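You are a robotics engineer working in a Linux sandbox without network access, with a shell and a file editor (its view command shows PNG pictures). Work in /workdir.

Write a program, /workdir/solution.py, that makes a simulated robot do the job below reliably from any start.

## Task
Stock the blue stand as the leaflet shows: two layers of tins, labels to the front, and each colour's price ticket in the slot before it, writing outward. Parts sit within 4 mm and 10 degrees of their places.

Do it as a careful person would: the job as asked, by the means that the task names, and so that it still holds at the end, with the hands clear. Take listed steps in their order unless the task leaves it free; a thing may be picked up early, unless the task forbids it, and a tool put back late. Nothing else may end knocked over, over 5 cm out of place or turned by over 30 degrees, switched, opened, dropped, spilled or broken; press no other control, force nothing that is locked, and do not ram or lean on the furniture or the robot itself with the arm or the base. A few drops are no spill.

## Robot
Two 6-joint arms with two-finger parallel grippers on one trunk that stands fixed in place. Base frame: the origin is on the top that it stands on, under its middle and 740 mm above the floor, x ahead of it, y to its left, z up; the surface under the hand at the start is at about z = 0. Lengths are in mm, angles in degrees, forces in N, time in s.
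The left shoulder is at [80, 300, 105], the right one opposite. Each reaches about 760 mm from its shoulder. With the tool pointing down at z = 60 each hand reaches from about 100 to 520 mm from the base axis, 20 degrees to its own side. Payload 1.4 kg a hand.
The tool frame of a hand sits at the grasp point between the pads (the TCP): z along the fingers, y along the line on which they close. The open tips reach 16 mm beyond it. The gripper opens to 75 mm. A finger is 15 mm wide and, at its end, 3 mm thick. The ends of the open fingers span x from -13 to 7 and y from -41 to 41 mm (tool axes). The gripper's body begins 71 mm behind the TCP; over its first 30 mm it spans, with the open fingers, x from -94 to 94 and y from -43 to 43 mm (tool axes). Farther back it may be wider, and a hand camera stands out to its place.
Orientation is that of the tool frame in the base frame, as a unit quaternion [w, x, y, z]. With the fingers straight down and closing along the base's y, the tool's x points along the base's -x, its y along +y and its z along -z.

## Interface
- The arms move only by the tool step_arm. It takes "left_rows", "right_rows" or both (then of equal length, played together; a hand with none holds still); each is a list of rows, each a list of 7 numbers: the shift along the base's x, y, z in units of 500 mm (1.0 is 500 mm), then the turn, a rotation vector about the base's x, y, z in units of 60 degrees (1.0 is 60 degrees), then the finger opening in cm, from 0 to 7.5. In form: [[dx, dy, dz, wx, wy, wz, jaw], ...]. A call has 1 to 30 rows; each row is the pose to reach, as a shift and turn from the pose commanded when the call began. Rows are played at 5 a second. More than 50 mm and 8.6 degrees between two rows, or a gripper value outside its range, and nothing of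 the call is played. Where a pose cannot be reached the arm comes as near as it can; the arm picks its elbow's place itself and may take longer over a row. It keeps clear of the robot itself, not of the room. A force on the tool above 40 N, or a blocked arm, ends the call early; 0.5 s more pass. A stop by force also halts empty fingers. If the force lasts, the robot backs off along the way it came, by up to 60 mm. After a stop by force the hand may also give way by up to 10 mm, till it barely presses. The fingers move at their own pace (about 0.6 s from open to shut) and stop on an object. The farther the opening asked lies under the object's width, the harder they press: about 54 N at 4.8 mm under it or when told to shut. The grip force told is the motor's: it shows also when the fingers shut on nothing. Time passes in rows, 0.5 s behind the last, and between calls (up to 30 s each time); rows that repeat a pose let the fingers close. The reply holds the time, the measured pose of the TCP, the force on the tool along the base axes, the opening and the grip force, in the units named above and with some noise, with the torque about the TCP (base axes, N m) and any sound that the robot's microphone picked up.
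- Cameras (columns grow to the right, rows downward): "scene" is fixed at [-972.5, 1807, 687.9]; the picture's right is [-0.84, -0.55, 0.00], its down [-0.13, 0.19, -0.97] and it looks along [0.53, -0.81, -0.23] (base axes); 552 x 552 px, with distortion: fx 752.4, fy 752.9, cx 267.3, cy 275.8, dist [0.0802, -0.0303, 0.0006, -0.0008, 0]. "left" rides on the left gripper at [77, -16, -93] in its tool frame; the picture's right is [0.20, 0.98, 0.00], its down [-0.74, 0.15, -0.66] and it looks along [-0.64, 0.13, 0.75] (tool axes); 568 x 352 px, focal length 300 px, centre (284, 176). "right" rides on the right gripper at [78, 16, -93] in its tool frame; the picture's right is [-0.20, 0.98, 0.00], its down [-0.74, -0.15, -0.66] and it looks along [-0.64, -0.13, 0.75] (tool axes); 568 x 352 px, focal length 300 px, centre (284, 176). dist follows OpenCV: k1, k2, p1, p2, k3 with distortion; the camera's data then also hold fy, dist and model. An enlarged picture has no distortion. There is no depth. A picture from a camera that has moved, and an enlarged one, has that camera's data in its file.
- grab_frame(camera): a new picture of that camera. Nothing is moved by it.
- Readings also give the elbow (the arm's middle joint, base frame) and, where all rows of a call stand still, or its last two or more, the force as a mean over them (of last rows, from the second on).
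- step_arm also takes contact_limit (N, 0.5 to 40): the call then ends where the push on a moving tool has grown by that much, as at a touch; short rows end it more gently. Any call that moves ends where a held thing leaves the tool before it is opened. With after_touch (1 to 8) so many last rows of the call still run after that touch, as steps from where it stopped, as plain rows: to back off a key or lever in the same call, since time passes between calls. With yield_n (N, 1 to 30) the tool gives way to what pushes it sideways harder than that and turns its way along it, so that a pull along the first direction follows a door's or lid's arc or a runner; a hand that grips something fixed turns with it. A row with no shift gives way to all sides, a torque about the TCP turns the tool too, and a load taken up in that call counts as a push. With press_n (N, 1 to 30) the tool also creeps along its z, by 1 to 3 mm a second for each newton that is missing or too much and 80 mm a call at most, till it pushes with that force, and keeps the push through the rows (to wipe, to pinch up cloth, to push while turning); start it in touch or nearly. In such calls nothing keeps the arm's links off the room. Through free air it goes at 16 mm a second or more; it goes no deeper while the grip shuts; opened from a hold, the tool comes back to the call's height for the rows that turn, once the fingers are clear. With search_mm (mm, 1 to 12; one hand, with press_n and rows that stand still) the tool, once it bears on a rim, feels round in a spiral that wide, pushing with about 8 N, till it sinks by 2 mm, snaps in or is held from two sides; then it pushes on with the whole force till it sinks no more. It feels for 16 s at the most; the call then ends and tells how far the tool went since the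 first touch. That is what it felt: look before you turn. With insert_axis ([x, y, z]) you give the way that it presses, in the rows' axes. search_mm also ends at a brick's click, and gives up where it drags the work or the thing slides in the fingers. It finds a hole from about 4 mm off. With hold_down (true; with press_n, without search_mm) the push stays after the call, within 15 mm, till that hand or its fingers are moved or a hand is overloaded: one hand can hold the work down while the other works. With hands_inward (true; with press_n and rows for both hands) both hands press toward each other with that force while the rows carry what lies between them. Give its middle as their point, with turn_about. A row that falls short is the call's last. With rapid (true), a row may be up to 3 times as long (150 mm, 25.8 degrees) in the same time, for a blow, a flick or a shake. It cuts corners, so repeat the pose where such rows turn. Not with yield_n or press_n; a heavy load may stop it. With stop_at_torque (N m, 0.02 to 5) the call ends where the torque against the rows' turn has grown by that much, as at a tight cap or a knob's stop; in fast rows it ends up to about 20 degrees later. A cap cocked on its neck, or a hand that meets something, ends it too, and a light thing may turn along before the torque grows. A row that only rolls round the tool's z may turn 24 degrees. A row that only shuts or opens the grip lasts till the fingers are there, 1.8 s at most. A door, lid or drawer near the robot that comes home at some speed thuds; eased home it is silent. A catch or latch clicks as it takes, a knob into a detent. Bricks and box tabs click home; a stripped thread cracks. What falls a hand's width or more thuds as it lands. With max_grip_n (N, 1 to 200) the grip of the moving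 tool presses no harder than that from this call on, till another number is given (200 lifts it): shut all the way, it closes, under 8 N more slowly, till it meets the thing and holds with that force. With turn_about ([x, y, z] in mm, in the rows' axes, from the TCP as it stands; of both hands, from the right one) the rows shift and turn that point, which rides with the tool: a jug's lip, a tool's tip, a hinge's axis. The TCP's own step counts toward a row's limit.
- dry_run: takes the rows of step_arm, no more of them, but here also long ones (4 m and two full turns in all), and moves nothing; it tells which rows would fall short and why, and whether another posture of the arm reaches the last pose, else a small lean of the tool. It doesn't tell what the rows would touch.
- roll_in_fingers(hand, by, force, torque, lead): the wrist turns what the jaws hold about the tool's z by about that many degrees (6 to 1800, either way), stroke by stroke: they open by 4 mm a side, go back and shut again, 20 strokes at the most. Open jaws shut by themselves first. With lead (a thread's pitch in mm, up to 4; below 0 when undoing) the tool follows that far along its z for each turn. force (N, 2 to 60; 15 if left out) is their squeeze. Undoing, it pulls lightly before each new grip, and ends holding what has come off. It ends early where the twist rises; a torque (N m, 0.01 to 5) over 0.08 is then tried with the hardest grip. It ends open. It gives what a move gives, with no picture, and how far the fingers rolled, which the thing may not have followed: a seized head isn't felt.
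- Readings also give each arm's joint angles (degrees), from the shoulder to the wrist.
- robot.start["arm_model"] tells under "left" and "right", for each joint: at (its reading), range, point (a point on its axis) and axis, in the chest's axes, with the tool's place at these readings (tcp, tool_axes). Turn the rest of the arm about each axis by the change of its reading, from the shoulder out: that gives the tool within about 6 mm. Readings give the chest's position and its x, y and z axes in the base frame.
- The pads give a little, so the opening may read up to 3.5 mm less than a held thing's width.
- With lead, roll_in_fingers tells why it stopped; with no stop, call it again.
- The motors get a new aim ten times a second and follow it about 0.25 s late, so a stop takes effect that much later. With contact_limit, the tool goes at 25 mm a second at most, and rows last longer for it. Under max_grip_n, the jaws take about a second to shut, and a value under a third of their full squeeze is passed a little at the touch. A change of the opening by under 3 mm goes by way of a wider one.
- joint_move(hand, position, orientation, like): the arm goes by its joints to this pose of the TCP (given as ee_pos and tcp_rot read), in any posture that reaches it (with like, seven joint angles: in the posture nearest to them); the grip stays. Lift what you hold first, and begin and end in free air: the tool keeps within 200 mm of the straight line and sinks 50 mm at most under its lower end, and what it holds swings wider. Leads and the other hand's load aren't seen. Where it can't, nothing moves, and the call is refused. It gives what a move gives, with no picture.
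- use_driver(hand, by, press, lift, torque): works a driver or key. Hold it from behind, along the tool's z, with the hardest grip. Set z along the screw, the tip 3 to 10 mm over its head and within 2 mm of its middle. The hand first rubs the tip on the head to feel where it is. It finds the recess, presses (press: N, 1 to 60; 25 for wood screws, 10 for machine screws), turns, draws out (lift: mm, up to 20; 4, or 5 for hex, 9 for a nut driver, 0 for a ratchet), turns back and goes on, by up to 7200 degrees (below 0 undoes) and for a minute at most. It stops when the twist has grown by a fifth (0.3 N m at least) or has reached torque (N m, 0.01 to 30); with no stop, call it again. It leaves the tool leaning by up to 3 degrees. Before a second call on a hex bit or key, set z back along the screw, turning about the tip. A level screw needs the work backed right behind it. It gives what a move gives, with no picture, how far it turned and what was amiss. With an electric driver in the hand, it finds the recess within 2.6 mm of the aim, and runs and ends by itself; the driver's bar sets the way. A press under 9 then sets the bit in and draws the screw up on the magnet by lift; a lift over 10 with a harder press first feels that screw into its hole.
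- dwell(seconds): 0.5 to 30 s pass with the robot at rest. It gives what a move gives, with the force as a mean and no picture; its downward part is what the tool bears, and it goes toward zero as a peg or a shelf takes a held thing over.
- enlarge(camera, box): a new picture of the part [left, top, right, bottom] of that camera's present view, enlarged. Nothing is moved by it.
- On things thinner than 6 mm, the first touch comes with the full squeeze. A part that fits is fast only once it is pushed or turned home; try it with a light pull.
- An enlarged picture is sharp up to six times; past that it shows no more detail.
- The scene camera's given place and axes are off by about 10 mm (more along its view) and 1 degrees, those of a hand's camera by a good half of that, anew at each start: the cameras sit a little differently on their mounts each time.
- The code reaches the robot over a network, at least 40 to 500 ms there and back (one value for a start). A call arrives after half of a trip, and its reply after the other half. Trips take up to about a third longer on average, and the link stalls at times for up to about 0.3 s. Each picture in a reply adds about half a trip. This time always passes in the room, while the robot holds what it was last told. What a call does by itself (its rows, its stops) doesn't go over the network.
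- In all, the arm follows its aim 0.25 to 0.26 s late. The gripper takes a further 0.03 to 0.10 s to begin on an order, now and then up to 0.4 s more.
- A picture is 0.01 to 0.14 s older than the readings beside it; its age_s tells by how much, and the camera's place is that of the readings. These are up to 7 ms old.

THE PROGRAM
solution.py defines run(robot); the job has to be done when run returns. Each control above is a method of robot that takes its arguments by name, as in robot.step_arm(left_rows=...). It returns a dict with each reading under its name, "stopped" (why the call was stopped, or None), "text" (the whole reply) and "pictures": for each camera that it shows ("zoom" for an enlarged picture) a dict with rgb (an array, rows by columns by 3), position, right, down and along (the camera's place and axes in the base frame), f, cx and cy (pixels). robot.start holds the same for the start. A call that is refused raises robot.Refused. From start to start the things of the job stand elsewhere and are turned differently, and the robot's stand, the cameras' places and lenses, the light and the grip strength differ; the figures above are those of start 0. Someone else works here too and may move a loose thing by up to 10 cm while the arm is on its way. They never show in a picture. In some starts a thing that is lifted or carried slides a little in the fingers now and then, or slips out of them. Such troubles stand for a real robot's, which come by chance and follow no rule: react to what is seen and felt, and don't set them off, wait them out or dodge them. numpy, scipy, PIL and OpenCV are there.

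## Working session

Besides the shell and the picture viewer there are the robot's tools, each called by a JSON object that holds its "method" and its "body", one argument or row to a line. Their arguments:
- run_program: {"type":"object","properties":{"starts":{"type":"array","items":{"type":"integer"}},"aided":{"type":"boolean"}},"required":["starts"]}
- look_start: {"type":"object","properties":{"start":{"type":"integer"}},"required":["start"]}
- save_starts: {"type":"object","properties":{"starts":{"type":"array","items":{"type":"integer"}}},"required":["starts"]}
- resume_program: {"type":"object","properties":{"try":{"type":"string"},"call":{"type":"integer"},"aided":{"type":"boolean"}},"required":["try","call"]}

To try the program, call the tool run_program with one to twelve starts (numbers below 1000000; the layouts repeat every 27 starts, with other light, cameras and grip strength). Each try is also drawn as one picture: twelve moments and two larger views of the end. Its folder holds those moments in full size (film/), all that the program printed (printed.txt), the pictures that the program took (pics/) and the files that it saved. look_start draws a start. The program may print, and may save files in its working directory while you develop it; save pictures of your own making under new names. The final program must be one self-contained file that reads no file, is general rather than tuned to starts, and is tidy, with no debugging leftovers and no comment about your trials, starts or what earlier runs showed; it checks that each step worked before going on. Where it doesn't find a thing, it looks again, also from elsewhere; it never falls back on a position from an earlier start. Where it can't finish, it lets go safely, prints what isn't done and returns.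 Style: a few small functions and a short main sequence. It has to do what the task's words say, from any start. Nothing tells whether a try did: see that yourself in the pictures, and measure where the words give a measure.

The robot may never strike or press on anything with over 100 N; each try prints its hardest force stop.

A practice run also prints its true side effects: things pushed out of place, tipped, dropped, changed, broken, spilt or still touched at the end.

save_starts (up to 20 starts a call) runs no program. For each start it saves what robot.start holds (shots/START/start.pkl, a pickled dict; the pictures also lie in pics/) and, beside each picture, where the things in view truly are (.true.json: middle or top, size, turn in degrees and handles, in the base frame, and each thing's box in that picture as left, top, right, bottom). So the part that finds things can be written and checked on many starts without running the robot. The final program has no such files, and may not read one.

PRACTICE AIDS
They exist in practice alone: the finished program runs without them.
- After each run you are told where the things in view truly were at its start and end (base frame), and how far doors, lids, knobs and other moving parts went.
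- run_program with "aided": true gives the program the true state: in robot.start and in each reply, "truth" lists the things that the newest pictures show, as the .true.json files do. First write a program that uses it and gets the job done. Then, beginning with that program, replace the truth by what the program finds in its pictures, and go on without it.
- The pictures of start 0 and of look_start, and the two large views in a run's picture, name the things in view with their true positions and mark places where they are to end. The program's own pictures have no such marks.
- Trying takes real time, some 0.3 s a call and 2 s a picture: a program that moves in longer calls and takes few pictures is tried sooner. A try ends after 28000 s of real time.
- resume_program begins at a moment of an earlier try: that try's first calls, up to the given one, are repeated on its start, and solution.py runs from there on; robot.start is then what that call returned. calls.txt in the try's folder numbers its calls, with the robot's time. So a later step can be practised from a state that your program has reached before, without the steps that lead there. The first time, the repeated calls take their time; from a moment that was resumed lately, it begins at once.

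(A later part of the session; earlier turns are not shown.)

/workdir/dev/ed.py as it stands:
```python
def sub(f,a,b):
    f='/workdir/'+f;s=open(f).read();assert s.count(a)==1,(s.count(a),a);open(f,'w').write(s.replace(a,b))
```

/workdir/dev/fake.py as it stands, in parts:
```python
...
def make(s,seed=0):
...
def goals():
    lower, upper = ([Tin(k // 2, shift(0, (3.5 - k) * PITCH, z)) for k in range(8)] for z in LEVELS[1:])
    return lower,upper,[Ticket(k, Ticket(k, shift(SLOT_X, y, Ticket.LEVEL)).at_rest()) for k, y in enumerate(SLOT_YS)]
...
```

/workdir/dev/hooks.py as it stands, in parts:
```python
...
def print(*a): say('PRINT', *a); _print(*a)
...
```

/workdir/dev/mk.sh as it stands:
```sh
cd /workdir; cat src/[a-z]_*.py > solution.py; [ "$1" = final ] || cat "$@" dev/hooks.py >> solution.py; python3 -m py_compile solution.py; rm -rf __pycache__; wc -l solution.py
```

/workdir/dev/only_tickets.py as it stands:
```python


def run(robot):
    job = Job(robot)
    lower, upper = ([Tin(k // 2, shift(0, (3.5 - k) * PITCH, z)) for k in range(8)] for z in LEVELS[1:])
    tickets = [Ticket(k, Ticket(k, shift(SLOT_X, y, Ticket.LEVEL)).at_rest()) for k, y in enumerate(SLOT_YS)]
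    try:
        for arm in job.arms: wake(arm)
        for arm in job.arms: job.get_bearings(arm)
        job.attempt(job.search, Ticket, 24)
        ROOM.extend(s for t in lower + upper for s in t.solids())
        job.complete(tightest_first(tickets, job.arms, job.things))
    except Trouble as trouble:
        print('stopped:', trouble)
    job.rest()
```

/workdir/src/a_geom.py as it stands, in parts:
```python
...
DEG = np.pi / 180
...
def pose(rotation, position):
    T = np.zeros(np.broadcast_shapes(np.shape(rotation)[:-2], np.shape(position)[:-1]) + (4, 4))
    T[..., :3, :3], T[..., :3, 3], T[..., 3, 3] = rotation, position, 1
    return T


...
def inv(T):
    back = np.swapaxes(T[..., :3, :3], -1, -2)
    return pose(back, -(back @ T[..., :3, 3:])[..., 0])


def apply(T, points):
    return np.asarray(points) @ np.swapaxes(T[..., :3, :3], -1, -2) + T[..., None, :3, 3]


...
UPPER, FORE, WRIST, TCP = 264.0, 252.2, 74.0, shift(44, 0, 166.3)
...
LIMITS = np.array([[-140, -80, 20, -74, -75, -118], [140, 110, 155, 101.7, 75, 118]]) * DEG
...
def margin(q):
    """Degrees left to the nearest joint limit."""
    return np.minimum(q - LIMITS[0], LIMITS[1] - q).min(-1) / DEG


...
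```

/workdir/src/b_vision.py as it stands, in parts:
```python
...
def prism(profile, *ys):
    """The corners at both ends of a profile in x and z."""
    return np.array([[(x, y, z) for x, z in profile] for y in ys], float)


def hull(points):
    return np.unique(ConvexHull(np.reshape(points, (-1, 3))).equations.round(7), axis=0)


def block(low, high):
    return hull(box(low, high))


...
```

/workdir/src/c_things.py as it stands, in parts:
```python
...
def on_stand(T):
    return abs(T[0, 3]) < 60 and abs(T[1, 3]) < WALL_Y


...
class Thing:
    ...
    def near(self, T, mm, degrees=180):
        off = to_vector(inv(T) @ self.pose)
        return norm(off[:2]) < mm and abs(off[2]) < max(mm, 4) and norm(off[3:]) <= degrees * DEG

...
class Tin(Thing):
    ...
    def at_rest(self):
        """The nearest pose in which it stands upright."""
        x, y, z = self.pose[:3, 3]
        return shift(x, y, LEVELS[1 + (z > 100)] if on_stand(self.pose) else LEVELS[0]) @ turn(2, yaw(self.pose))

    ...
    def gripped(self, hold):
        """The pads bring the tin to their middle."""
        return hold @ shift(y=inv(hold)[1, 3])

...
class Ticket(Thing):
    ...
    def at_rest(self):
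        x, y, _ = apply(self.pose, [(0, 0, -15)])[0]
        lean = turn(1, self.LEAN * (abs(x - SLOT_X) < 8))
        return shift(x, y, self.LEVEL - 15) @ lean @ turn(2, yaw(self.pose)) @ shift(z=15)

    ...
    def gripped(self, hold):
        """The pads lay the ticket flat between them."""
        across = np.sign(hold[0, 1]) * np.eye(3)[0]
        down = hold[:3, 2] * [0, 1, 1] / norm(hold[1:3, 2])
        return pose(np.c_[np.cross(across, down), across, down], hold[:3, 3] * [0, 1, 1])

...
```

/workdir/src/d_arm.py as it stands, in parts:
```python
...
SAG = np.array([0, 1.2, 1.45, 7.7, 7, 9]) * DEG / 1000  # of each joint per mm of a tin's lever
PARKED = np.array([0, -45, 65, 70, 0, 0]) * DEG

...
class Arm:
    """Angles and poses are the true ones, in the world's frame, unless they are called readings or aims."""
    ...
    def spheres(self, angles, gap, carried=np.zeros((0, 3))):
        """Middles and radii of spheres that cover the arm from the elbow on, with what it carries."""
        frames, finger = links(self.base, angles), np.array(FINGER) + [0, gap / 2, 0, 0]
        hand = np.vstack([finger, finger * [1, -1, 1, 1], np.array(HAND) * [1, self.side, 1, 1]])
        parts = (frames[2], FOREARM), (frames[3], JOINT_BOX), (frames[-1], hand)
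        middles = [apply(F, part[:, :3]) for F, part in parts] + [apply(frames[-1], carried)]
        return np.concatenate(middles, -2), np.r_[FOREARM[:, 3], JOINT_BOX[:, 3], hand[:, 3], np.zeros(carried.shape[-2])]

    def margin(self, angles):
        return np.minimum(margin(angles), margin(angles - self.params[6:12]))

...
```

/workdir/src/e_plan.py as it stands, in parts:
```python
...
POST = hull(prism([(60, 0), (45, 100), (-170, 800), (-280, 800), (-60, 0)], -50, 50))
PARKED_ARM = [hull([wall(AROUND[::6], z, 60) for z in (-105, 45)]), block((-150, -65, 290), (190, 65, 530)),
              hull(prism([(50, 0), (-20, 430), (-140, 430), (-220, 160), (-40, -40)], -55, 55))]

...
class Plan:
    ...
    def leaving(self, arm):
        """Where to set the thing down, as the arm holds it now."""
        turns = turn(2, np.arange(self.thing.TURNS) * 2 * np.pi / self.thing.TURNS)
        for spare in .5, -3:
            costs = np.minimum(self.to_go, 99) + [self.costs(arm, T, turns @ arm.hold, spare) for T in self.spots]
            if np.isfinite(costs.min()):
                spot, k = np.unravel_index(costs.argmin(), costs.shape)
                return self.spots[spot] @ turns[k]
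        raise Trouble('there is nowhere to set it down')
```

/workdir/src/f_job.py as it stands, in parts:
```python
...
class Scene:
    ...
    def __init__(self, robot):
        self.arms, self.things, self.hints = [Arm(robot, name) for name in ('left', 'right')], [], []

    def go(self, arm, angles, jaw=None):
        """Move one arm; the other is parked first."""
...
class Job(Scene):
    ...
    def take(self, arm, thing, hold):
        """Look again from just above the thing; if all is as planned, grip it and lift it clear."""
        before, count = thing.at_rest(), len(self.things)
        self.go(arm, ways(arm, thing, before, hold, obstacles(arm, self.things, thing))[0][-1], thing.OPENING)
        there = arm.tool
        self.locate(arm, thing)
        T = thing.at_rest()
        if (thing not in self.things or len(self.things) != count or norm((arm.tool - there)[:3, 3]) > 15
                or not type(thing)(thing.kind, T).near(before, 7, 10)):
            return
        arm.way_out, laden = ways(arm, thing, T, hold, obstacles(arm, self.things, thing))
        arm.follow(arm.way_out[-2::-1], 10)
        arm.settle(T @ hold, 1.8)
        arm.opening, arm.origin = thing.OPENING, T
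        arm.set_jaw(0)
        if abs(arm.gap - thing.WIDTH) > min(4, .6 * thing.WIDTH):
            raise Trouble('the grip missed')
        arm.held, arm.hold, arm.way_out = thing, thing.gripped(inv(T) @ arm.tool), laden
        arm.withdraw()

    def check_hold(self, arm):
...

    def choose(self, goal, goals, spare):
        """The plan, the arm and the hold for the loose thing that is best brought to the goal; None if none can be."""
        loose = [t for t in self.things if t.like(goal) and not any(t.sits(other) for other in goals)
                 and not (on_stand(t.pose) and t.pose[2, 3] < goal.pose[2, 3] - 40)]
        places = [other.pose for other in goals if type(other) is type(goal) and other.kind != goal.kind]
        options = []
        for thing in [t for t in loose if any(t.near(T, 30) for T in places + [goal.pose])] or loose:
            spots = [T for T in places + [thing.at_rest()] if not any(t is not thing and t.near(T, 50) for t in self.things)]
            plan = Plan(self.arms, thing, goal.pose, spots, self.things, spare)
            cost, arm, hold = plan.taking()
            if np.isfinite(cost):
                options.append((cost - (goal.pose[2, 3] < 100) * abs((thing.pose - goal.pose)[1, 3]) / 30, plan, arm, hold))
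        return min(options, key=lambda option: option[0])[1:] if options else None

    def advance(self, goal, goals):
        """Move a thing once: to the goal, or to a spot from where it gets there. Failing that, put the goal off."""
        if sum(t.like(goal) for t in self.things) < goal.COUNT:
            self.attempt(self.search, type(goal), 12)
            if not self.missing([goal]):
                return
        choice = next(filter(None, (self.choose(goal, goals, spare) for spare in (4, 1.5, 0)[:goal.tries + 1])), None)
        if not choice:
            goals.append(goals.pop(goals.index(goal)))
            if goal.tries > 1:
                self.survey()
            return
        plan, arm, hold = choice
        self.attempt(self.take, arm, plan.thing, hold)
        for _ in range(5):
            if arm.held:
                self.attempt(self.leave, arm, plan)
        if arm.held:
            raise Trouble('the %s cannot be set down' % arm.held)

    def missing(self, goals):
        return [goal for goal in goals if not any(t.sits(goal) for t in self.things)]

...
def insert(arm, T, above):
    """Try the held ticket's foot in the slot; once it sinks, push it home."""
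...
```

```bash
cd /workdir && export OMP_NUM_THREADS=1 && python3 - <<'E'
import sys;sys.path.insert(0,'dev')
from ed import sub
sub('src/f_job.py',"            goals.append(goals.pop(goals.index(goal)))\n","            goals.insert(goals.index(self.missing(goals)[:2][-1]), goals.pop(goals.index(goal)))\n")
sub('src/e_plan.py',"for spare in .5, -3:","for spare in min(self.spare, 1.5) - 1, -3:")
sub('src/f_job.py',"""            spots = [T for T in places + [thing.at_rest()] if not any(t is not thing and t.near(T, 50) for t in self.things)]
""","""            spots = self.free(places + [thing.at_rest()], thing) + self.free(vacated, thing)[:1]
""")
sub('src/f_job.py',"""        options = []
        for thing in [t for t in loose if any(t.near(T, 30) for T in places + [goal.pose])] or loose:
""","""        options = []
        for thing in [t for t in loose if any(t.near(T, 30) for T in places + [goal.pose])] or loose:
            vacated = sorted([T for T in self.vacated if T[1, 3] * thing.pose[1, 3] > 0 and isinstance(goal, Tin)],
                             key=lambda T: abs(T[1, 3]))
""")
sub('src/f_job.py',"[1, 3]) / 30, plan","[1, 3]) / 20, plan")
sub('src/f_job.py',"""    def choose(self, goal, goals, spare):""","""    def free(self, spots, but):
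        return [T for T in spots if not any(t is not but and t.near(T, 50) for t in self.things)]

    def choose(self, goal, goals, spare):""")
sub('src/f_job.py',"""        arm.held, arm.hold, arm.way_out = thing, thing.gripped(inv(T) @ arm.tool), laden
""","""        arm.held, arm.hold, arm.way_out = thing, thing.gripped(inv(T) @ arm.tool), laden
        self.vacated += [T] * (isinstance(thing, Tin) and not on_stand(T))
""")
sub('src/f_job.py',"""        self.arms, self.things, self.hints = [Arm(robot, name) for name in ('left', 'right')], [], []
""","""        self.arms, self.things, self.hints = [Arm(robot, name) for name in ('left', 'right')], [], []
        self.vacated = []  # where tins have stood on the trays
""")
E
sh dev/mk.sh final; for b in 65 78; do BX=$b python3 dev/fake.py t 1 16 2>&1 | cut -c1-200 | head -3; done
(SEED=1 python3 dev/fake.py 2 6 8 9 13 18 0 1 3 > dev/o1.txt 2>&1 &  SEED=1 python3 dev/fake.py 12 15 16 20 24 23 4 5 25 > dev/o2.txt 2>&1; wait); cat dev/o1.txt dev/o2.txt | cut -c1-230
```

```text
1273 solution.py
1 -50 ok 10 118s cpu 2s | | ! gL15 ! ! YR-10 OR15 rL15 |
16 -150 ok 8 151s cpu 2s | | YR-10 YR10 gL25 OR10 rR15 |
1 -50 ok 10 119s cpu 3s | | ! gL15 ! ! YR-10 OR15 rL15 |
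16 -150 ok 9 155s cpu 3s | | ! YR-20 YR10 gL30 OR10 rR15 |
2 -150 ok 31 793s cpu 63s OL20 OR20 OL20 OR20 YL20 YR20 gR20 YR28 gR50 gL20 rR20 rR10 | OR20 OR20 OR20 YR28 gL20 YL28 YR20 gL28 gR20 rR20 rL20 | YR-20 YR15 gL20 OR10 rR15 |
6 -150 ok 31 787s cpu 66s OL20 OR20 OL20 OR20 YL28 YR20 gR20 YR28 gR28 gL20 rR20 rR10 | OR20 OR10 OR20 YR28 gL20 YR-15 YR10 gL-15 gL20 rR20 rL20 | YR-10 YR10 gR15 OR10 rR15 |
8 -150 ok 31 813s cpu 63s OL20 OR20 OL20 OR20 YL28 YR20 gR20 YL28 gR50 gL20 rR10 rR20 rR20 | OR20 OR28 YL20 YR20 gL20 YR-15 YR20 gL28 gR20 rR20 rL28 | YL35 rR15 gR15 OR10 |
9 -150 ok 30 776s cpu 55s OL20 OR20 OL20 OR20 YL20 YR20 gR20 YR28 gR28 gL20 rR20 rR10 | OR20 OR0 OR20 YR28 gL20 YL36 YR20 gL28 gR20 rR20 rL28 | YR0 gL40 OR10 rL15 |
13 -100 ok 30 778s cpu 62s OL20 OR20 OL20 OR20 YL20 YR20 gR20 YL20 gR28 gL20 rR10 rR10 | OR20 OR10 OR20 YL20 YR20 gL20 YR36 YL36 gL10 rR20 rL20 | YL35 gL15 rL5 OR10 |
18 -100 ok 30 785s cpu 59s OL20 OR20 OL20 OR20 YL20 YR20 gR20 YL20 gR50 gL20 rR10 rR20 | OR20 OR28 YL36 YR20 gL20 YR-15 YR20 gL28 gR28 rR20 rL28 | YR10 gR5 OR15 rL15 |
0 -50 ok 29 749s cpu 54s OL20 OR20 OL36 gR20 YL28 YR20 gR28 gL20 YL20 rR0 rR20 | OR20 OR20 OR20 gL20 YL28 YR20 gL10 YR28 YL28 rR20 rL28 | rR15 YL15 gL15 OR15 |
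1 -50 ok 30 759s cpu 60s OL20 OR20 OL28 gR20 YL28 YR20 gR50 gL20 YL20 rR0 rR20 | OR20 OR28 OR20 gL20 YL20 YR20 gL-15 gL20 YR-15 YR20 rR20 rL20 | YL35 gL15 OR15 rR15 |
3 50 ok 30 726s cpu 64s gR28 gL20 gR20 gL20 OL20 rR20 rL20 OL20 rR20 YL20 YL20 YL10 | gL20 gL20 OR20 rR36 OR20 OR20 rL28 YL28 YL28 YR-15 YR20 | rL15 YL15 OL15 gL15 |
12 -150 ok 28 712s cpu 62s OL20 OR20 OL20 OR20 YL28 YR20 gR20 YR28 gR28 gL20 rR10 rR10 | OR20 OR10 OR20 YR28 gL20 YR28 gL20 rR20 rR20 | YL40 gL35 OR10 rR15 |
15 -150 ok 29 724s cpu 65s OL20 OR20 OL20 OR20 YL28 YR20 gR20 YR28 gR28 gL20 rR20 rR10 | OR20 OR10 OR20 YR28 gL20 YL36 gL28 gR20 rR20 rL20 | YR10 gR15 OR10 rR15 |
16 -150 ok 30 722s cpu 61s OR28 OL20 OR20 YL28 YR20 gR20 YR28 gR28 gL20 rR20 rR10 | OR20 OR10 OR28 YR28 gL20 YL20 YR20 gL20 gL20 rR20 rL28 | ! YL35 gL25 OR10 rR15 |
20 -150 ok 30 769s cpu 56s OL20 OR20 OL20 OR20 YL28 YR20 gR20 YR28 gR50 gL20 rR20 rR10 | OR20 OR20 YL20 YR20 gL20 YL28 YR20 gL20 gL20 rR20 rL28 | YR5 gR5 OR10 rL15 |
24 -150 ok 30 751s cpu 59s OL20 OR20 OL20 OR20 YL28 YR20 gR20 YR28 gR28 gL20 rR20 rR10 | OR20 OR0 OR20 YR28 gL20 YL28 YR20 gL28 gR20 rR10 rR20 | YR15 gR5 OR10 rL15 |
23 -100 ok 32 825s cpu 63s OL20 OR20 OL20 OR20 YL28 YR20 gR20 YL20 gR28 gL20 rR20 rR20 rR10 | OR20 OR36 OR20 YL28 YR20 gL20 YR36 YL36 gL28 gR20 rR10 rL28 | YL40 gL15 OR15 rL15 |
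4 -50 ok 29 734s cpu 53s OL20 OR20 OL28 gR20 YL20 YR20 gL0 YL20 rR0 rR20 | OR20 OR28 OR20 gL20 YL28 YR20 gR36 gL20 YR36 YL28 rL20 rR28 | YL40 gL15 OR15 rL15 |
5 50 ok 29 770s cpu 59s gR28 gL20 gR28 OL28 rR20 rR20 OL20 rR20 YL20 YL20 YL10 | gL20 gL20 OR20 rL20 OR20 OR20 rR28 YL20 YL20 YR36 YR20 | rL15 YL15 OR15 gL15 |
25 50 ok 29 752s cpu 62s gR28 gL20 gR20 gL20 rR20 rL20 OL28 rR20 OL20 YL28 YL20 YL10 | gL20 gL20 rL20 OR20 rR28 OR20 YL20 YL20 YR36 YR20 | rL15 YR15 OL15 gL15 |
```

```bash
cd /workdir && sh dev/mk.sh dev/only_tickets.py
```

```text
1369 solution.py
```

{"method": "run_program", "body": {
  "starts": [0,2,4],
  "aided": true
}}

```text
start 0: the program ran to its end; ended at 26 s after 14 calls; force stops 0; side effects: none; picture: runs/017_start0/film.png
truly, at the start (base frame, mm): sardine tin middle [209.0, -417.0, 48.0], turned -124.0 degrees; sardine tin middle [226.0, 406.0, 48.0], turned -68.0 degrees; sardine tin middle [359.0, -499.0, 48.0], turned -111.0 degrees; sardine tin middle [368.0, 318.0, 48.0], turned -32.0 degrees; price ticket middle [156.0, -61.0, 29.0], turned -72.0 degrees; chili sardine tin middle [285.0, -374.0, 48.0], turned -112.0 degrees; chili sardine tin middle [210.0, -334.0, 48.0], turned -117.0 degrees; chili sardine tin middle [285.0, -458.0, 48.0], turned -20.0 degrees; chili sardine tin middle [220.0, 241.0, 48.0], turned -45.0 degrees; price ticket middle [94.0, 128.0, 29.0], turned -72.0 degrees; corned beef tin middle [368.0, 235.0, 48.0], turned -151.0 degrees; corned beef tin middle [293.0, 279.0, 48.0], turned -100.0 degrees; corned beef tin middle [375.0, 400.0, 48.0], turned -86.0 degrees; price ticket middle [188.0, -156.0, 29.0], turned -72.0 degrees; meat loaf tin middle [357.0, -331.0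, 48.0], turned -56.0 degrees; meat loaf tin middle [299.0, 362.0, 48.0], turned -107.0 degrees
truly, at the end (base frame, mm): sardine tin middle [226.0, 406.0, 48.0], turned -68.0 degrees; sardine tin middle [359.0, -499.0, 48.0], turned -111.0 degrees; sardine tin middle [368.0, 318.0, 48.0], turned -32.0 degrees; price ticket middle [156.0, -61.0, 29.0], turned -72.0 degrees; chili sardine tin middle [285.0, -374.0, 48.0], turned -112.0 degrees; chili sardine tin middle [210.0, -334.0, 48.0], turned -117.0 degrees; chili sardine tin middle [220.0, 241.0, 48.0], turned -45.0 degrees; price ticket middle [94.0, 128.0, 29.0], turned -72.0 degrees; corned beef tin middle [368.0, 235.0, 48.0], turned -151.0 degrees; corned beef tin middle [293.0, 279.0, 48.0], turned -100.0 degrees; corned beef tin middle [375.0, 400.0, 48.0], turned -86.0 degrees; price ticket middle [188.0, -156.0, 29.0], turned -72.0 degrees; meat loaf tin middle [357.0, -331.0, 48.0], turned -56.0 degrees; meat loaf tin middle [299.0, 362.0, 48.0], turned -107.0 degrees; meat loaf tin middle [222.0, 325.0, 48.0], turned -77.0 degrees; meat loaf tin middle [358.0, -416.0, 48.0], turned -39.0 degrees
stopped: row 1 steps farther than a row can; nothing moved
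travel: row 1 steps farther than a row can; nothing moved
travel: row 1 steps farther than a row can; nothing moved
travel: row 1 steps farther than a row can; nothing moved
travel: row 1 steps farther than a row can; nothing moved

start 2: the program ran to its end; ended at 24 s after 14 calls; force stops 0; side effects: none; picture: runs/017_start2/film.png
truly, at the start (base frame, mm): sardine tin middle [213.0, -512.0, 48.0], turned -129.0 degrees; sardine tin middle [240.0, 303.0, 48.0], turned -70.0 degrees; sardine tin middle [355.0, -607.0, 48.0], turned -116.0 degrees; sardine tin middle [380.0, 211.0, 48.0], turned -33.0 degrees; price ticket middle [168.0, -204.0, 29.0], turned -99.0 degrees; chili sardine tin middle [292.0, -476.0, 48.0], turned -117.0 degrees; chili sardine tin middle [221.0, -429.0, 48.0], turned -122.0 degrees; chili sardine tin middle [285.0, -559.0, 48.0], turned -25.0 degrees; chili sardine tin middle [228.0, 138.0, 48.0], turned -47.0 degrees; price ticket middle [201.0, -8.0, 29.0], turned -99.0 degrees; corned beef tin middle [377.0, 127.0, 48.0], turned -153.0 degrees; corned beef tin middle [207.0, -594.0, 48.0], turned -115.0 degrees; corned beef tin middle [303.0, 174.0, 48.0], turned -102.0 degrees; corned beef tin middle [388.0, 293.0, 48.0], turned -88.0 degrees; price ticket middle [152.0, -303.0, 29.0], turned -99.0 degrees; meat loaf tin middle [368.0, -439.0, 48.0], turned -61.0 degrees
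truly, at the end (base frame, mm): sardine tin middle [213.0, -512.0, 48.0], turned -129.0 degrees; sardine tin middle [240.0, 303.0, 48.0], turned -70.0 degrees; sardine tin middle [355.0, -607.0, 48.0], turned -116.0 degrees; sardine tin middle [380.0, 211.0, 48.0], turned -33.0 degrees; price ticket middle [168.0, -204.0, 29.0], turned -99.0 degrees; chili sardine tin middle [292.0, -476.0, 48.0], turned -117.0 degrees; chili sardine tin middle [221.0, -429.0, 48.0], turned -122.0 degrees; chili sardine tin middle [285.0, -559.0, 48.0], turned -25.0 degrees; chili sardine tin middle [228.0, 138.0, 48.0], turned -47.0 degrees; price ticket middle [201.0, -8.0, 29.0], turned -99.0 degrees; corned beef tin middle [377.0, 127.0, 48.0], turned -153.0 degrees; corned beef tin middle [207.0, -594.0, 48.0], turned -115.0 degrees; corned beef tin middle [303.0, 174.0, 48.0], turned -102.0 degrees; corned beef tin middle [388.0, 293.0, 48.0], turned -88.0 degrees; price ticket middle [152.0, -303.0, 29.0], turned -99.0 degrees; meat loaf tin middle [368.0, -439.0, 48.0], turned -61.0 degrees
stopped: row 1 steps farther than a row can; nothing moved
travel: row 1 steps farther than a row can; nothing moved
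travel: row 1 steps farther than a row can; nothing moved
travel: row 1 steps farther than a row can; nothing moved
travel: row 1 steps farther than a row can; nothing moved

start 4: the program ran to its end; ended at 21 s after 14 calls; force stops 0; side effects: none; picture: runs/017_start4/film.png
truly, at the start (base frame, mm): sardine tin middle [323.0, -421.0, 48.0], turned -126.0 degrees; sardine tin middle [249.0, 390.0, 48.0], turned -65.0 degrees; sardine tin middle [470.0, -507.0, 48.0], turned -112.0 degrees; sardine tin middle [395.0, 309.0, 48.0], turned -29.0 degrees; price ticket middle [161.0, -147.0, 29.0], turned -99.0 degrees; chili sardine tin middle [399.0, -380.0, 48.0], turned -113.0 degrees; chili sardine tin middle [325.0, -338.0, 48.0], turned -118.0 degrees; chili sardine tin middle [397.0, -464.0, 48.0], turned -21.0 degrees; chili sardine tin middle [249.0, 225.0, 48.0], turned -43.0 degrees; price ticket middle [191.0, 50.0, 29.0], turned -99.0 degrees; corned beef tin middle [398.0, 225.0, 48.0], turned -149.0 degrees; corned beef tin middle [322.0, -503.0, 48.0], turned -111.0 degrees; corned beef tin middle [322.0, 266.0, 48.0], turned -97.0 degrees; corned beef tin middle [397.0, 391.0, 48.0], turned -84.0 degrees; price ticket middle [146.0, -245.0, 29.0], turned -99.0 degrees; meat loaf tin middle [473.0, -339.0, 48.0], turned -57.0 degrees
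truly, at the end (base frame, mm): sardine tin middle [323.0, -421.0, 48.0], turned -126.0 degrees; sardine tin middle [249.0, 390.0, 48.0], turned -65.0 degrees; sardine tin middle [470.0, -507.0, 48.0], turned -112.0 degrees; sardine tin middle [395.0, 309.0, 48.0], turned -29.0 degrees; price ticket middle [161.0, -147.0, 29.0], turned -99.0 degrees; chili sardine tin middle [399.0, -380.0, 48.0], turned -113.0 degrees; chili sardine tin middle [325.0, -338.0, 48.0], turned -118.0 degrees; chili sardine tin middle [397.0, -464.0, 48.0], turned -21.0 degrees; chili sardine tin middle [249.0, 225.0, 48.0], turned -43.0 degrees; price ticket middle [191.0, 50.0, 29.0], turned -99.0 degrees; corned beef tin middle [398.0, 225.0, 48.0], turned -149.0 degrees; corned beef tin middle [322.0, -503.0, 48.0], turned -111.0 degrees; corned beef tin middle [322.0, 266.0, 48.0], turned -97.0 degrees; corned beef tin middle [397.0, 391.0, 48.0], turned -84.0 degrees; price ticket middle [146.0, -245.0, 29.0], turned -99.0 degrees; meat loaf tin middle [473.0, -339.0, 48.0], turned -57.0 degrees
stopped: row 1 steps farther than a row can; nothing moved
travel: row 1 steps farther than a row can; nothing moved
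travel: row 1 steps farther than a row can; nothing moved
travel: row 1 steps farther than a row can; nothing moved
travel: row 1 steps farther than a row can; nothing moved
```

```bash
cd /workdir && export OMP_NUM_THREADS=1 && python3 - <<'E'
import sys;sys.path.insert(0,'dev')
from ed import sub
sub('src/d_arm.py',"[0, -45, 65, 70, 0, 0]","[0, -35, 67, 58, 0, 0]")
sub('src/a_geom.py','''    """Degrees left to the nearest joint limit."""
    return np.minimum(q - LIMITS[0], LIMITS[1] - q).min(-1) / DEG
''','''    """Degrees left to the nearest joint limit, or to where the wrist gets too near the base's axis."""
    out = 20 + np.sin(np.cumsum(q[..., 1:4], -1)) @ [UPPER, FORE, WRIST]
    return np.minimum(np.minimum(q - LIMITS[0], LIMITS[1] - q).min(-1) / DEG, (out - 40) / 5)
''')
sub('src/e_plan.py',"""block((-150, -65, 290), (190, 65, 530)),
              hull(prism([(50, 0), (-20, 430), (-140, 430), (-220, 160), (-40, -40)], -55, 55))]""","""block((-60, -65, 280), (270, 65, 530)),
              hull(prism([(50, 0), (20, 430), (-80, 430), (-190, 200), (-40, -40)], -55, 55))]""")
E
sh dev/mk.sh dev/only_tickets.py;python3 - <<'E'
import sys;sys.path.insert(0,'dev')
from fake import *
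job,st,sy=make(0);a=job.arms[0];m,r=a.spheres(PARKED,75);m=apply(inv(a.base),m);print((m-r[:,None]).round()[3:].min(0),(m+r[:,None]).round()[3:].max(0),margin(PARKED))
E
BX=70 python3 dev/fake.py t 1 2 4 6 9 16 23
```

```text
1370 solution.py
[-48. -60. 282.] [258.  60. 527.] 7.244291848587627
1 -50 ok 10 109s cpu 2s | | ! gL15 ! ! YR-10 OR15 rR15 |
2 -150 ok 8 147s cpu 2s | | YR-20 YR15 gL25 OR10 rR15 |
4 -50 ok 7 106s cpu 1s | | YL40 gL15 OR15 rR15 |
6 -150 ok 8 149s cpu 2s | | YR-10 YR10 gL40 OR10 rR15 |
9 -150 ok 7 127s cpu 2s | | YR0 gL40 OR10 rL15 |
16 -150 ok 8 151s cpu 2s | | YR-10 YR10 gL30 OR10 rR15 |
23 -100 ok 8 155s cpu 2s | | YR-20 YR15 gL20 OR15 rL15 |
```

{"method": "run_program", "body": {
  "starts": [0,2,4],
  "aided": true
}}

```text
start 0: the program ran to its end; ended at 302 s after 129 calls; force stops 0; side effects: none; picture: runs/018_start0/film.png
truly, at the start (base frame, mm): sardine tin middle [209.0, -417.0, 48.0], turned -124.0 degrees; sardine tin middle [226.0, 406.0, 48.0], turned -68.0 degrees; sardine tin middle [359.0, -499.0, 48.0], turned -111.0 degrees; sardine tin middle [368.0, 318.0, 48.0], turned -32.0 degrees; price ticket middle [156.0, -61.0, 29.0], turned -72.0 degrees; chili sardine tin middle [285.0, -374.0, 48.0], turned -112.0 degrees; chili sardine tin middle [210.0, -334.0, 48.0], turned -117.0 degrees; chili sardine tin middle [285.0, -458.0, 48.0], turned -20.0 degrees; chili sardine tin middle [220.0, 241.0, 48.0], turned -45.0 degrees; price ticket middle [94.0, 128.0, 29.0], turned -72.0 degrees; corned beef tin middle [368.0, 235.0, 48.0], turned -151.0 degrees; corned beef tin middle [293.0, 279.0, 48.0], turned -100.0 degrees; corned beef tin middle [375.0, 400.0, 48.0], turned -86.0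 degrees; price ticket middle [188.0, -156.0, 29.0], turned -72.0 degrees; meat loaf tin middle [357.0, -331.0, 48.0], turned -56.0 degrees; meat loaf tin middle [299.0, 362.0, 48.0], turned -107.0 degrees
truly, at the end (base frame, mm): sardine tin middle [209.0, -417.0, 48.0], turned -124.0 degrees; sardine tin middle [226.0, 406.0, 48.0], turned -68.0 degrees; sardine tin middle [359.0, -499.0, 48.0], turned -111.0 degrees; sardine tin middle [368.0, 318.0, 48.0], turned -32.0 degrees; price ticket middle [236.0, 115.0, 31.0], turned -90.0 degrees; chili sardine tin middle [285.0, -374.0, 48.0], turned -112.0 degrees; chili sardine tin middle [210.0, -334.0, 48.0], turned -117.0 degrees; chili sardine tin middle [285.0, -458.0, 48.0], turned -20.0 degrees; chili sardine tin middle [220.0, 241.0, 48.0], turned -45.0 degrees; corned beef tin middle [368.0, 235.0, 48.0], turned -151.0 degrees; corned beef tin middle [293.0, 279.0, 48.0], turned -100.0 degrees; corned beef tin middle [375.0, 400.0, 48.0], turned -86.0 degrees; price ticket middle [237.0, -105.0, 31.0], turned -90.0 degrees; meat loaf tin middle [299.0, 362.0, 48.0], turned -107.0 degrees; meat loaf tin middle [222.0, 325.0, 48.0], turned -77.0 degrees; meat loaf tin middle [358.0, -416.0, 48.0], turned -39.0 degrees

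start 2: the program ran to its end; ended at 382 s after 148 calls; force stops 0; side effects: none; picture: runs/018_start2/film.png
truly, at the start (base frame, mm): sardine tin middle [213.0, -512.0, 48.0], turned -129.0 degrees; sardine tin middle [240.0, 303.0, 48.0], turned -70.0 degrees; sardine tin middle [355.0, -607.0, 48.0], turned -116.0 degrees; sardine tin middle [380.0, 211.0, 48.0], turned -33.0 degrees; price ticket middle [168.0, -204.0, 29.0], turned -99.0 degrees; chili sardine tin middle [292.0, -476.0, 48.0], turned -117.0 degrees; chili sardine tin middle [221.0, -429.0, 48.0], turned -122.0 degrees; chili sardine tin middle [285.0, -559.0, 48.0], turned -25.0 degrees; chili sardine tin middle [228.0, 138.0, 48.0], turned -47.0 degrees; price ticket middle [201.0, -8.0, 29.0], turned -99.0 degrees; corned beef tin middle [377.0, 127.0, 48.0], turned -153.0 degrees; corned beef tin middle [207.0, -594.0, 48.0], turned -115.0 degrees; corned beef tin middle [303.0, 174.0, 48.0], turned -102.0 degrees; corned beef tin middle [388.0, 293.0, 48.0], turned -88.0 degrees; price ticket middle [152.0, -303.0, 29.0], turned -99.0 degrees; meat loaf tin middle [368.0, -439.0, 48.0], turned -61.0 degrees
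truly, at the end (base frame, mm): sardine tin middle [213.0, -512.0, 48.0], turned -129.0 degrees; sardine tin middle [240.0, 303.0, 48.0], turned -70.0 degrees; sardine tin middle [355.0, -607.0, 48.0], turned -116.0 degrees; sardine tin middle [380.0, 211.0, 48.0], turned -33.0 degrees; price ticket middle [236.0, 16.0, 31.0], turned -90.0 degrees; chili sardine tin middle [292.0, -476.0, 48.0], turned -117.0 degrees; chili sardine tin middle [221.0, -429.0, 48.0], turned -122.0 degrees; chili sardine tin middle [285.0, -559.0, 48.0], turned -25.0 degrees; chili sardine tin middle [228.0, 138.0, 48.0], turned -47.0 degrees; price ticket middle [238.0, -94.0, 31.0], turned -90.0 degrees; corned beef tin middle [377.0, 127.0, 48.0], turned -153.0 degrees; corned beef tin middle [207.0, -594.0, 48.0], turned -115.0 degrees; corned beef tin middle [303.0, 174.0, 48.0], turned -102.0 degrees; corned beef tin middle [388.0, 293.0, 48.0], turned -88.0 degrees; price ticket middle [237.0, -207.0, 31.0], turned -90.0 degrees; meat loaf tin middle [368.0, -439.0, 48.0], turned -61.0 degrees

start 4: the program ran to its end; ended at 335 s after 135 calls; force stops 0; side effects: none; picture: runs/018_start4/film.png
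truly, at the start (base frame, mm): sardine tin middle [323.0, -421.0, 48.0], turned -126.0 degrees; sardine tin middle [249.0, 390.0, 48.0], turned -65.0 degrees; sardine tin middle [470.0, -507.0, 48.0], turned -112.0 degrees; sardine tin middle [395.0, 309.0, 48.0], turned -29.0 degrees; price ticket middle [161.0, -147.0, 29.0], turned -99.0 degrees; chili sardine tin middle [399.0, -380.0, 48.0], turned -113.0 degrees; chili sardine tin middle [325.0, -338.0, 48.0], turned -118.0 degrees; chili sardine tin middle [397.0, -464.0, 48.0], turned -21.0 degrees; chili sardine tin middle [249.0, 225.0, 48.0], turned -43.0 degrees; price ticket middle [191.0, 50.0, 29.0], turned -99.0 degrees; corned beef tin middle [398.0, 225.0, 48.0], turned -149.0 degrees; corned beef tin middle [322.0, -503.0, 48.0], turned -111.0 degrees; corned beef tin middle [322.0, 266.0, 48.0], turned -97.0 degrees; corned beef tin middle [397.0, 391.0, 48.0], turned -84.0 degrees; price ticket middle [146.0, -245.0, 29.0], turned -99.0 degrees; meat loaf tin middle [473.0, -339.0, 48.0], turned -57.0 degrees
truly, at the end (base frame, mm): sardine tin middle [323.0, -421.0, 48.0], turned -126.0 degrees; sardine tin middle [249.0, 390.0, 48.0], turned -65.0 degrees; sardine tin middle [470.0, -507.0, 48.0], turned -112.0 degrees; sardine tin middle [395.0, 309.0, 48.0], turned -29.0 degrees; price ticket middle [236.0, 117.0, 31.0], turned -90.0 degrees; chili sardine tin middle [399.0, -380.0, 48.0], turned -113.0 degrees; chili sardine tin middle [397.0, -464.0, 48.0], turned -21.0 degrees; chili sardine tin middle [249.0, 225.0, 48.0], turned -43.0 degrees; price ticket middle [237.0, 4.0, 31.0], turned -90.0 degrees; corned beef tin middle [398.0, 225.0, 48.0], turned -149.0 degrees; corned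 beef tin middle [322.0, -503.0, 48.0], turned -111.0 degrees; corned beef tin middle [322.0, 266.0, 48.0], turned -97.0 degrees; corned beef tin middle [397.0, 391.0, 48.0], turned -84.0 degrees; price ticket middle [236.0, -107.0, 31.0], turned -90.0 degrees; meat loaf tin middle [473.0, -339.0, 48.0], turned -57.0 degrees; meat loaf tin middle [324.0, 350.0, 48.0], turned -105.0 degrees
```

```bash
cd /workdir; for d in runs/018_*; do echo $d; cut -c1-150 $d/say.txt | head -70; done
```

```text
runs/018_start0
  68  26 bearings left [[np.int64(0), np.int64(0), np.int64(2), np.int64(0)], [0, 0, 0, 1]] [-255.2  353.4  101.8] [-0.1 -0.4 -0.8  0.6 -4.2] [-0.4  4
 150  52 bearings right [[np.int64(0), np.int64(1), np.int64(2), np.int64(1)], [0, 0, 1, 1]] [-244.4 -245.4  103.2] [-0.5 -0.1  1.4  1.2 -5. ] [-3.9  
 158  54 search Ticket 1 views [[np.int64(0), np.int64(1), np.int64(2), np.int64(1)], [1, 1, 1, 1]]
 173  61 take r Ticket red (-217.5 175.4 28.8 y16.8 t0.6) tilt 15 True gap 1.6
 176  63    hold [-0.1  0.6  0.1  0.7 -0.1 -0.1] (60, 0.98) touch [-1.6  0.3 -0.2]
 179  65    hold [-0.   0.1 -0.1  0.2 -0.1 -0.1] (60, 0.98) touch [-1.   0.5  0.2]
 183  67       miss [  0.2   0.2 -10.2] F [-0.8, -0.7, -0.3]
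 184  68       miss [-0.4  1.   2.7] F [-0.2, -0.5, 3.2]
 188  71    left at (-73.2 56.9 29.2 y0.0 t4.5) (80, 1.0) OK 
 199  76 take r Ticket yellow (-123.0 -105.8 28.6 y19.0 t0.3) tilt 15 True gap 2.2
 203  78    hold [-0.2 -0.2 -0.4  0.3  0.  -0.2] (62, 1.0) touch [ 0.1 -0.2 -0.4]
 206  80    hold [-0.  -0.1  0.   0.  -0.1  0. ] (61, 1.0) touch [-0.3  0.6  0.1]
 210  82       miss [  0.2   0.4 -10. ] F [0.0, 0.8, 0.4]
 212  83       miss [0.7 0.4 2. ] F [1.4, 3.2, 5.3]
 215  86    left at (-73.3 -54.4 29.1 y0.1 t4.6) (80, 1.0) OK 
 226  91 take r Ticket green (-153.5 -11.3 27.7 y17.8 t0.8) tilt 15 True gap 1.9
 228  93    hold [-0.2  1.2  0.2  0.7  0.1  0. ] (63, 0.98) touch [ 0.4 -0.   0.2]
 232  96    hold [-0.1  0.1 -0.1  0.3 -0.  -0. ] (60, 0.98) touch [-0.9  0.4  0.4]
 236  98       miss [ 1.1 -0.  -5.5] F [1.4, 7.7, 1.9]
 239 100       miss [ 0.6 -0.9 -7.8] F [0.3, 0.3, 1.1]
 241 101       miss [-0.5 -0.8  3.4] F [0.2, 1.4, 1.1]
 244 104    left at (-73.3 166.5 29.0 y0.0 t5.6) (80, 1.0) OK 
 255 110 take r Ticket orange (-185.0 83.3 28.3 y19.5 t0.5) tilt 15 True gap 1.8
 258 112    hold [-0.3 -0.4 -0.6  0.5  0.  -0.2] (60, 1.0) touch [-0.1  0.1 -0.5]
 261 114    hold [ 0.1  0.1 -0.1  0.1 -0.1 -0.1] (60, 1.0) touch [ 0.1  0.5 -0.2]
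 265 116       miss [ 0.4 -0.3 -9.9] F [0.2, 0.5, 1.0]
 266 117       miss [0.5 0.6 2.1] F [0.1, -0.3, 7.3]
 270 120    left at (-73.5 -165.5 29.1 y0.1 t5.1) (80, 1.0) OK 
 295 128 inspect 3 views [[2.1], [1.1], [1.6], [0.6]]
 302 129 cpu 21
runs/018_start2
  89  29 bearings left [[np.int64(0), np.int64(1), np.int64(1), np.int64(2)], [0, 1, 0, 1]] [-239.6  450.1  101.7] [-0.4  0.4  2.4  0.4  0.4] [-6.7 -2
 189  58 bearings right [[np.int64(0), np.int64(1), np.int64(1), np.int64(3)], [0, 1, 0, 1]] [-239.5 -150.4  100.6] [-0.3 -0.1  2.4  0.4  1. ] [  1.3 
 194  60 search Ticket 1 views [[np.int64(0), np.int64(1), np.int64(1), np.int64(4)], [1, 1, 1, 1]]
 217  67 take r Ticket yellow (-158.2 -152.3 28.6 y-9.7 t0.3) tilt -20 True gap 2.2
 220  69    hold [-0.4  0.6 -0.6 -0.6 -0.6 -0.3] (110, 0.98) touch [-0.2 -0.7 -0.1]
 223  71    hold [ 0.1 -0.1 -0.1  0.3  0.2  0.2] (112, 1.0) touch [-0.5  0.7 -0.1]
 227  73       miss [ 0.2  0.8 -8. ] F [0.6, 0.4, 0.6]
 229  74       miss [ 0.7 -0.5  2. ] F [0.1, 1.4, 3.4]
 233  77    left at (-73.4 54.1 28.9 y0.1 t5.0) (54, 1.0) relay 
 245  82 take r Ticket yellow (-73.4 54.1 28.9 y0.1 t5.0) tilt 15 True gap 1.9
 246  84    hold [-0.3  0.4 -0.1 -0.3 -0.5 -0.6] (100, 0.99) touch [ 0.  -0.8 -0.2]
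 249  86    hold [ 0.  -0.1 -0.2  0.5  0.1  0.3] (96, 0.94) touch [-0.1 -0.7 -0.1]
 253  88       miss [ 0.5  1.  -8.9] F [0.0, 0.0, 0.3]
 255  89       miss [ 1.  -0.3  0.2] F [1.6, 1.1, 4.2]
 259  92    left at (-72.7 -55.6 28.8 y0.3 t5.3) (78, 1.0) OK 
 281  99 take l Ticket green (-142.2 -54.6 28.1 y-8.5 t1.1) tilt 20 True gap 1.9
 283 101    hold [ 0.1 -0.6 -0.2 -0.1 -0.2  0.3] (93, 1.0) touch [-1.  -0.6 -0.5]
 287 103    hold [-0.1 -0.1 -0.4 -0.   0.  -0.3] (77, 0.83) touch [-0.3 -0.5 -0.1]
 290 105       miss [ 0.4 -0.3 -9.7] F [0.7, -0.4, 0.7]
 292 106       miss [-0.3 -1.4  2.1] F [2.0, -2.6, 4.4]
 296 109    left at (-73.4 164.8 29.2 y0.0 t5.2) (62, 0.98) OK 
 315 115 take r Ticket orange (-125.9 44.0 28.6 y-9.3 t0.5) tilt 10 True gap 1.7
 318 117    hold [-0.4  0.9 -0.5  1.8 -0.4 -0.5] (101, 0.99) touch [ 0.1 -0.1  0.1]
 322 119    hold [-0.2 -0.6 -0.1 -1.6  0.5  0.2] (104, 1.0) touch [-0.2 -0.1 -0.5]
 326 121       miss [ -0.   -0.7 -10.1] F [1.0, 1.1, 1.9]
 328 122       miss [-0.2 -1.2  1.1] F [-1.0, 0.4, 6.1]
 331 125    left at (-73.0 -166.6 28.9 y0.2 t5.7) (80, 1.0) OK 
 343 130 take r Ticket red (-109.5 142.6 28.9 y-9.4 t0.1) tilt 15 True gap 1.8
 345 132    hold [-0.6  0.8 -0.1  0.2 -0.6 -0.4] (105, 1.0) touch [-0.6 -0.7  0.2]
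 348 134    hold [-0.1 -0.8 -0.5 -0.   0.6 -0.1] (103, 0.97) touch [-0.4 -0.5 -0.2]
 352 136       miss [-0.3 -1.2 -9.9] F [-0.5, 0.3, 0.3]
 354 137       miss [-0.6 -0.   1.2] F [0.4, -1.4, 2.6]
 357 140    left at (-71.1 56.3 29.2 y-0.2 t0.9) (94, 1.0) OK 
 377 147 inspect 3 views [[1.3], [1.3], [1.1], [3.7]]
 382 148 cpu 24
runs/018_start4
  77  28 bearings left [[np.int64(1), np.int64(1), np.int64(2), np.int64(0)], [0, 0, 0, 0]] [-237.6  350.8  103.2] [-0.1  0.5  2.5  0.5 -1.7] [7.  3.7
 169  55 bearings right [[np.int64(2), np.int64(4), np.int64(3), np.int64(2)], [0, 0, 1, 0]] [-240.3 -251.8  102.6] [-0.1  0.2  1.8  0.1 -0. ] [1.8 0.
 175  57 search Ticket 1 views [[np.int64(2), np.int64(4), np.int64(3), np.int64(2)], [1, 1, 1, 1]]
 195  64 take l Ticket yellow (-164.5 -195.6 28.8 y-8.0 t0.5) tilt 40 True gap 2.2
 197  66    hold [ 0.3 -0.1 -0.1 -0.3 -0.4  0. ] (43, 1.0) touch [-1.3 -0.2  0.1]
 200  68    hold [-0.2  0.1  0.1  0.2  0.1 -0. ] (43, 1.0) touch [-1.1 -0.2  0.4]
 204  70       miss [ -1.2   0.3 -11. ] F [3.2, -2.9, 0.8]
 205  71       miss [-1.6 -0.   2.4] F [0.4, 2.1, 7.2]
 209  74    left at (-73.6 -57.2 29.7 y-0.3 t4.9) (75, 0.97) OK 
 219  80 take l Ticket green (-149.9 -96.7 28.1 y-10.4 t0.8) tilt 15 True gap 1.7
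 222  82    hold [ 0.3 -0.9  0.4 -0.4 -0.3 -0.1] (62, 1.0) touch [-0.6 -0.1 -0.3]
 225  84    hold [-0.  -0.1 -0.2 -0.7  0.1 -0.1] (63, 1.0) touch [-0.4 -0.5  0.2]
 228  86       miss [ 0.2 -0.9 -9.6] F [0.3, -1.2, -0.3]
 230  87       miss [-0.1 -1.   1.6] F [0.8, -0.5, 5.9]
 233  90    left at (-73.4 165.6 29.1 y0.0 t5.0) (79, 1.0) OK 
 255  98 take r Ticket orange (-135.1 1.3 28.8 y-9.8 t0.5) tilt 15 True gap 1.6
 257 100    hold [-0.6  0.8 -0.1  0.1 -0.4 -0.5] (98, 1.0) touch [-0.1 -0.  -0.1]
 260 102    hold [ 0.1  0.1 -0.2  0.3  0.1  0.1] (105, 1.0) touch [ 0.1  0.5 -0.1]
 263 104       miss [ 0.5 -1.5 -3. ] F [-2.2, -0.4, 9.3]
 266 106       miss [ 1.1 -0.8 -8.1] F [0.4, 0.6, 0.8]
 268 107       miss [0.1 1.3 2.1] F [-0.5, 0.4, 6.6]
 271 110    left at (-73.1 -165.4 29.2 y0.0 t4.7) (78, 1.0) OK 
 290 116 take l Ticket red (-120.6 98.3 29.0 y-9.7 t0.6) tilt 15 True gap 1.7
 292 118    hold [ 0.  -0.  -0.2  0.  -0.  -0.3] (56, 0.93) touch [-0.4 -0.  -0.1]
 295 120    hold [-0.   0.1 -0.1 -0.6 -0.2 -0. ] (61, 1.0) touch [-0.5 -0.2  0.4]
 299 122       miss [ 0.5  0.1 -9.5] F [0.7, 0.3, -0.1]
 300 123       miss [-0.2 -1.3  2.7] F [0.3, -0.8, 4.7]
 303 126    left at (-73.2 53.5 29.3 y-0.1 t4.6) (80, 1.0) OK 
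 330 134 inspect 3 views [[0.9], [1.6], [1.3], [1.5]]
 335 135 cpu 24
```

View /workdir/runs/018_start2/film.png

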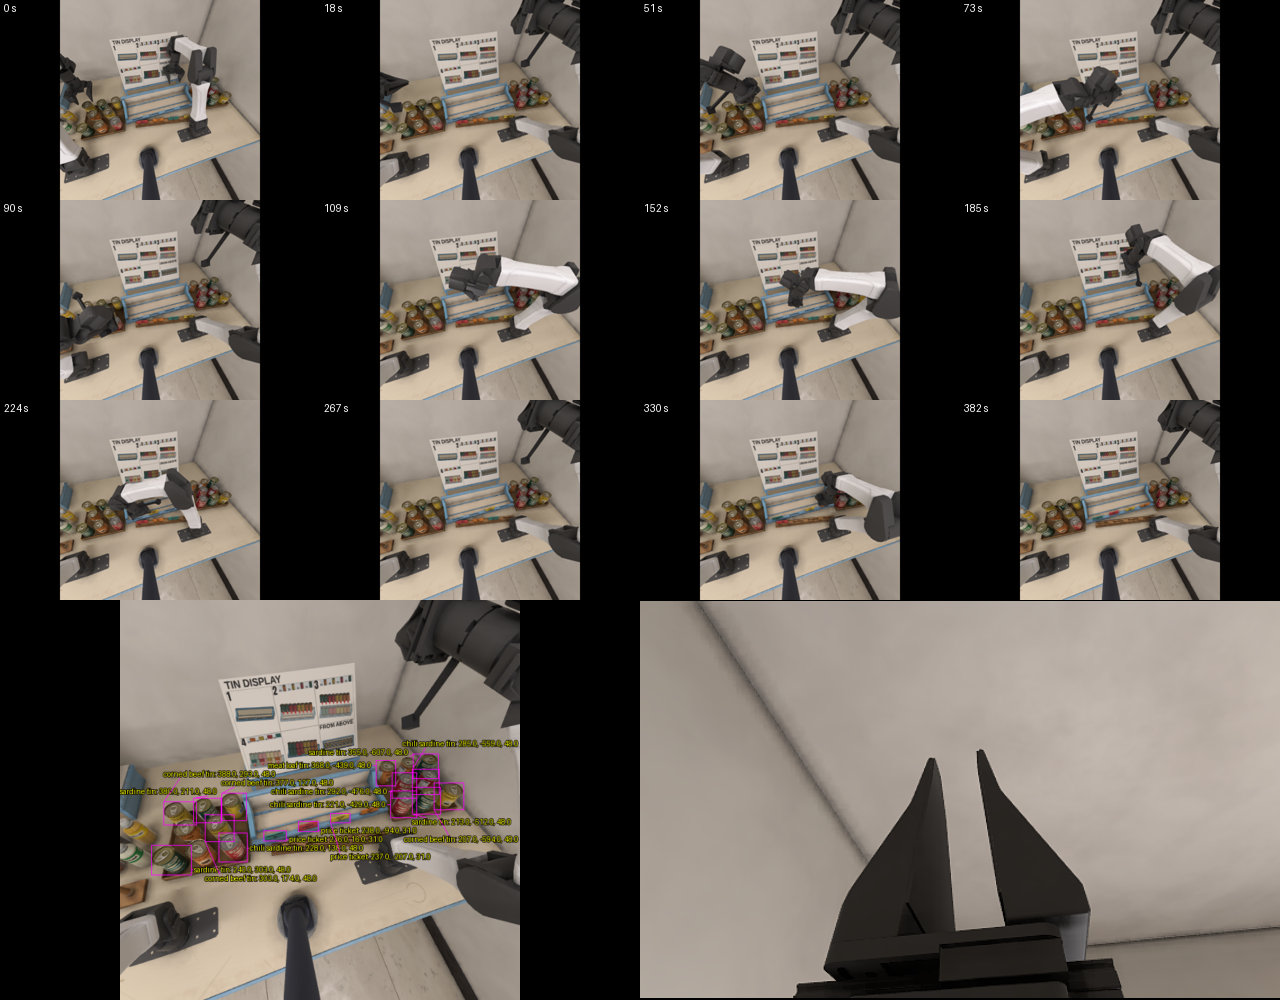

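```bash
cd /workdir && ls runs/018_start2/pics | tail -8; ls runs/018_start2/film; cat runs/018_start2/printed.txt; cat dev/show.py
```

```text
174_right.json
174_right.png
176_right.json
176_right.png
179_right.json
179_right.png
182_left.json
182_left.png
00_0s.png
01_18s.png
02_51s.png
03_73s.png
04_90s.png
05_109s.png
06_152s.png
07_185s.png
08_224s.png
09_267s.png
10_330s.png
11_382s.png
# python3 dev/show.py rundir out.png cols scale n n n ...   (n = call numbers of snaps); overlays the fits
from lib import *
def opened(d):
    L=pickle.load(open(d+'/log.pkl','rb'));S=[e for e in L if e['e']=='snap']
    fs=sorted([f for f in glob.glob(d+'/pics/*.png') if not os.path.basename(f).startswith('000') and 'scene' not in f and 'zoom' not in f],key=lambda f:int(os.path.basename(f).split('_')[0]))
    for e,f in zip(S,fs): e['file']=f;assert e['arm'] in f
    return L,{e['n']:e for e in S}
def hand(e):
    a=Arm.__new__(Arm);a.gap=e['gap'];return placed(inv(e['mount']),a.hand_solids())
def pic(e): return Picture(load(e['file']),e['camera'],hand(e))
def shown(L,e,k=2,fits=True):
    p=pic(e);im=cv2.resize(p.rgb.clip(0,255).astype(np.uint8),None,fx=k,fy=k,interpolation=cv2.INTER_CUBIC);M=inv(p.camera)
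    if fits:
        if e['sight'] is not None: draw(p,M,stand_edges(p,M,p.hand),None,k,im)
        for f in L:
            if f['e']=='fit' and f['n']==e['n']:
                t=globals()[f['shape']](f['kind'],f['pose']);M=inv(p.camera)@t.pose;E=t.edges(p,M);draw(p,M,E,np.full(len(E),f['ok']),k,im)
    cv2.putText(im,'%d %s'%(e['n'],e['arm']),(5,25),0,.8,(255,255,0),2);return im
if __name__=='__main__':
    L,S=opened(sys.argv[1]);c=int(sys.argv[3]);k=float(sys.argv[4]);ims=[]
    for n in sys.argv[5:]:
        e=S[min(S,key=lambda m:abs(m-abs(int(n))))];ims.append(cv2.resize(shown(L,e,2,int(n)>0),None,fx=k/2,fy=k/2,interpolation=cv2.INTER_AREA))
    ims+=[0*ims[0]]*(-len(ims)%c);save(np.vstack([np.hstack(ims[i:i+c]) for i in range(0,len(ims),c)]),sys.argv[2])
```

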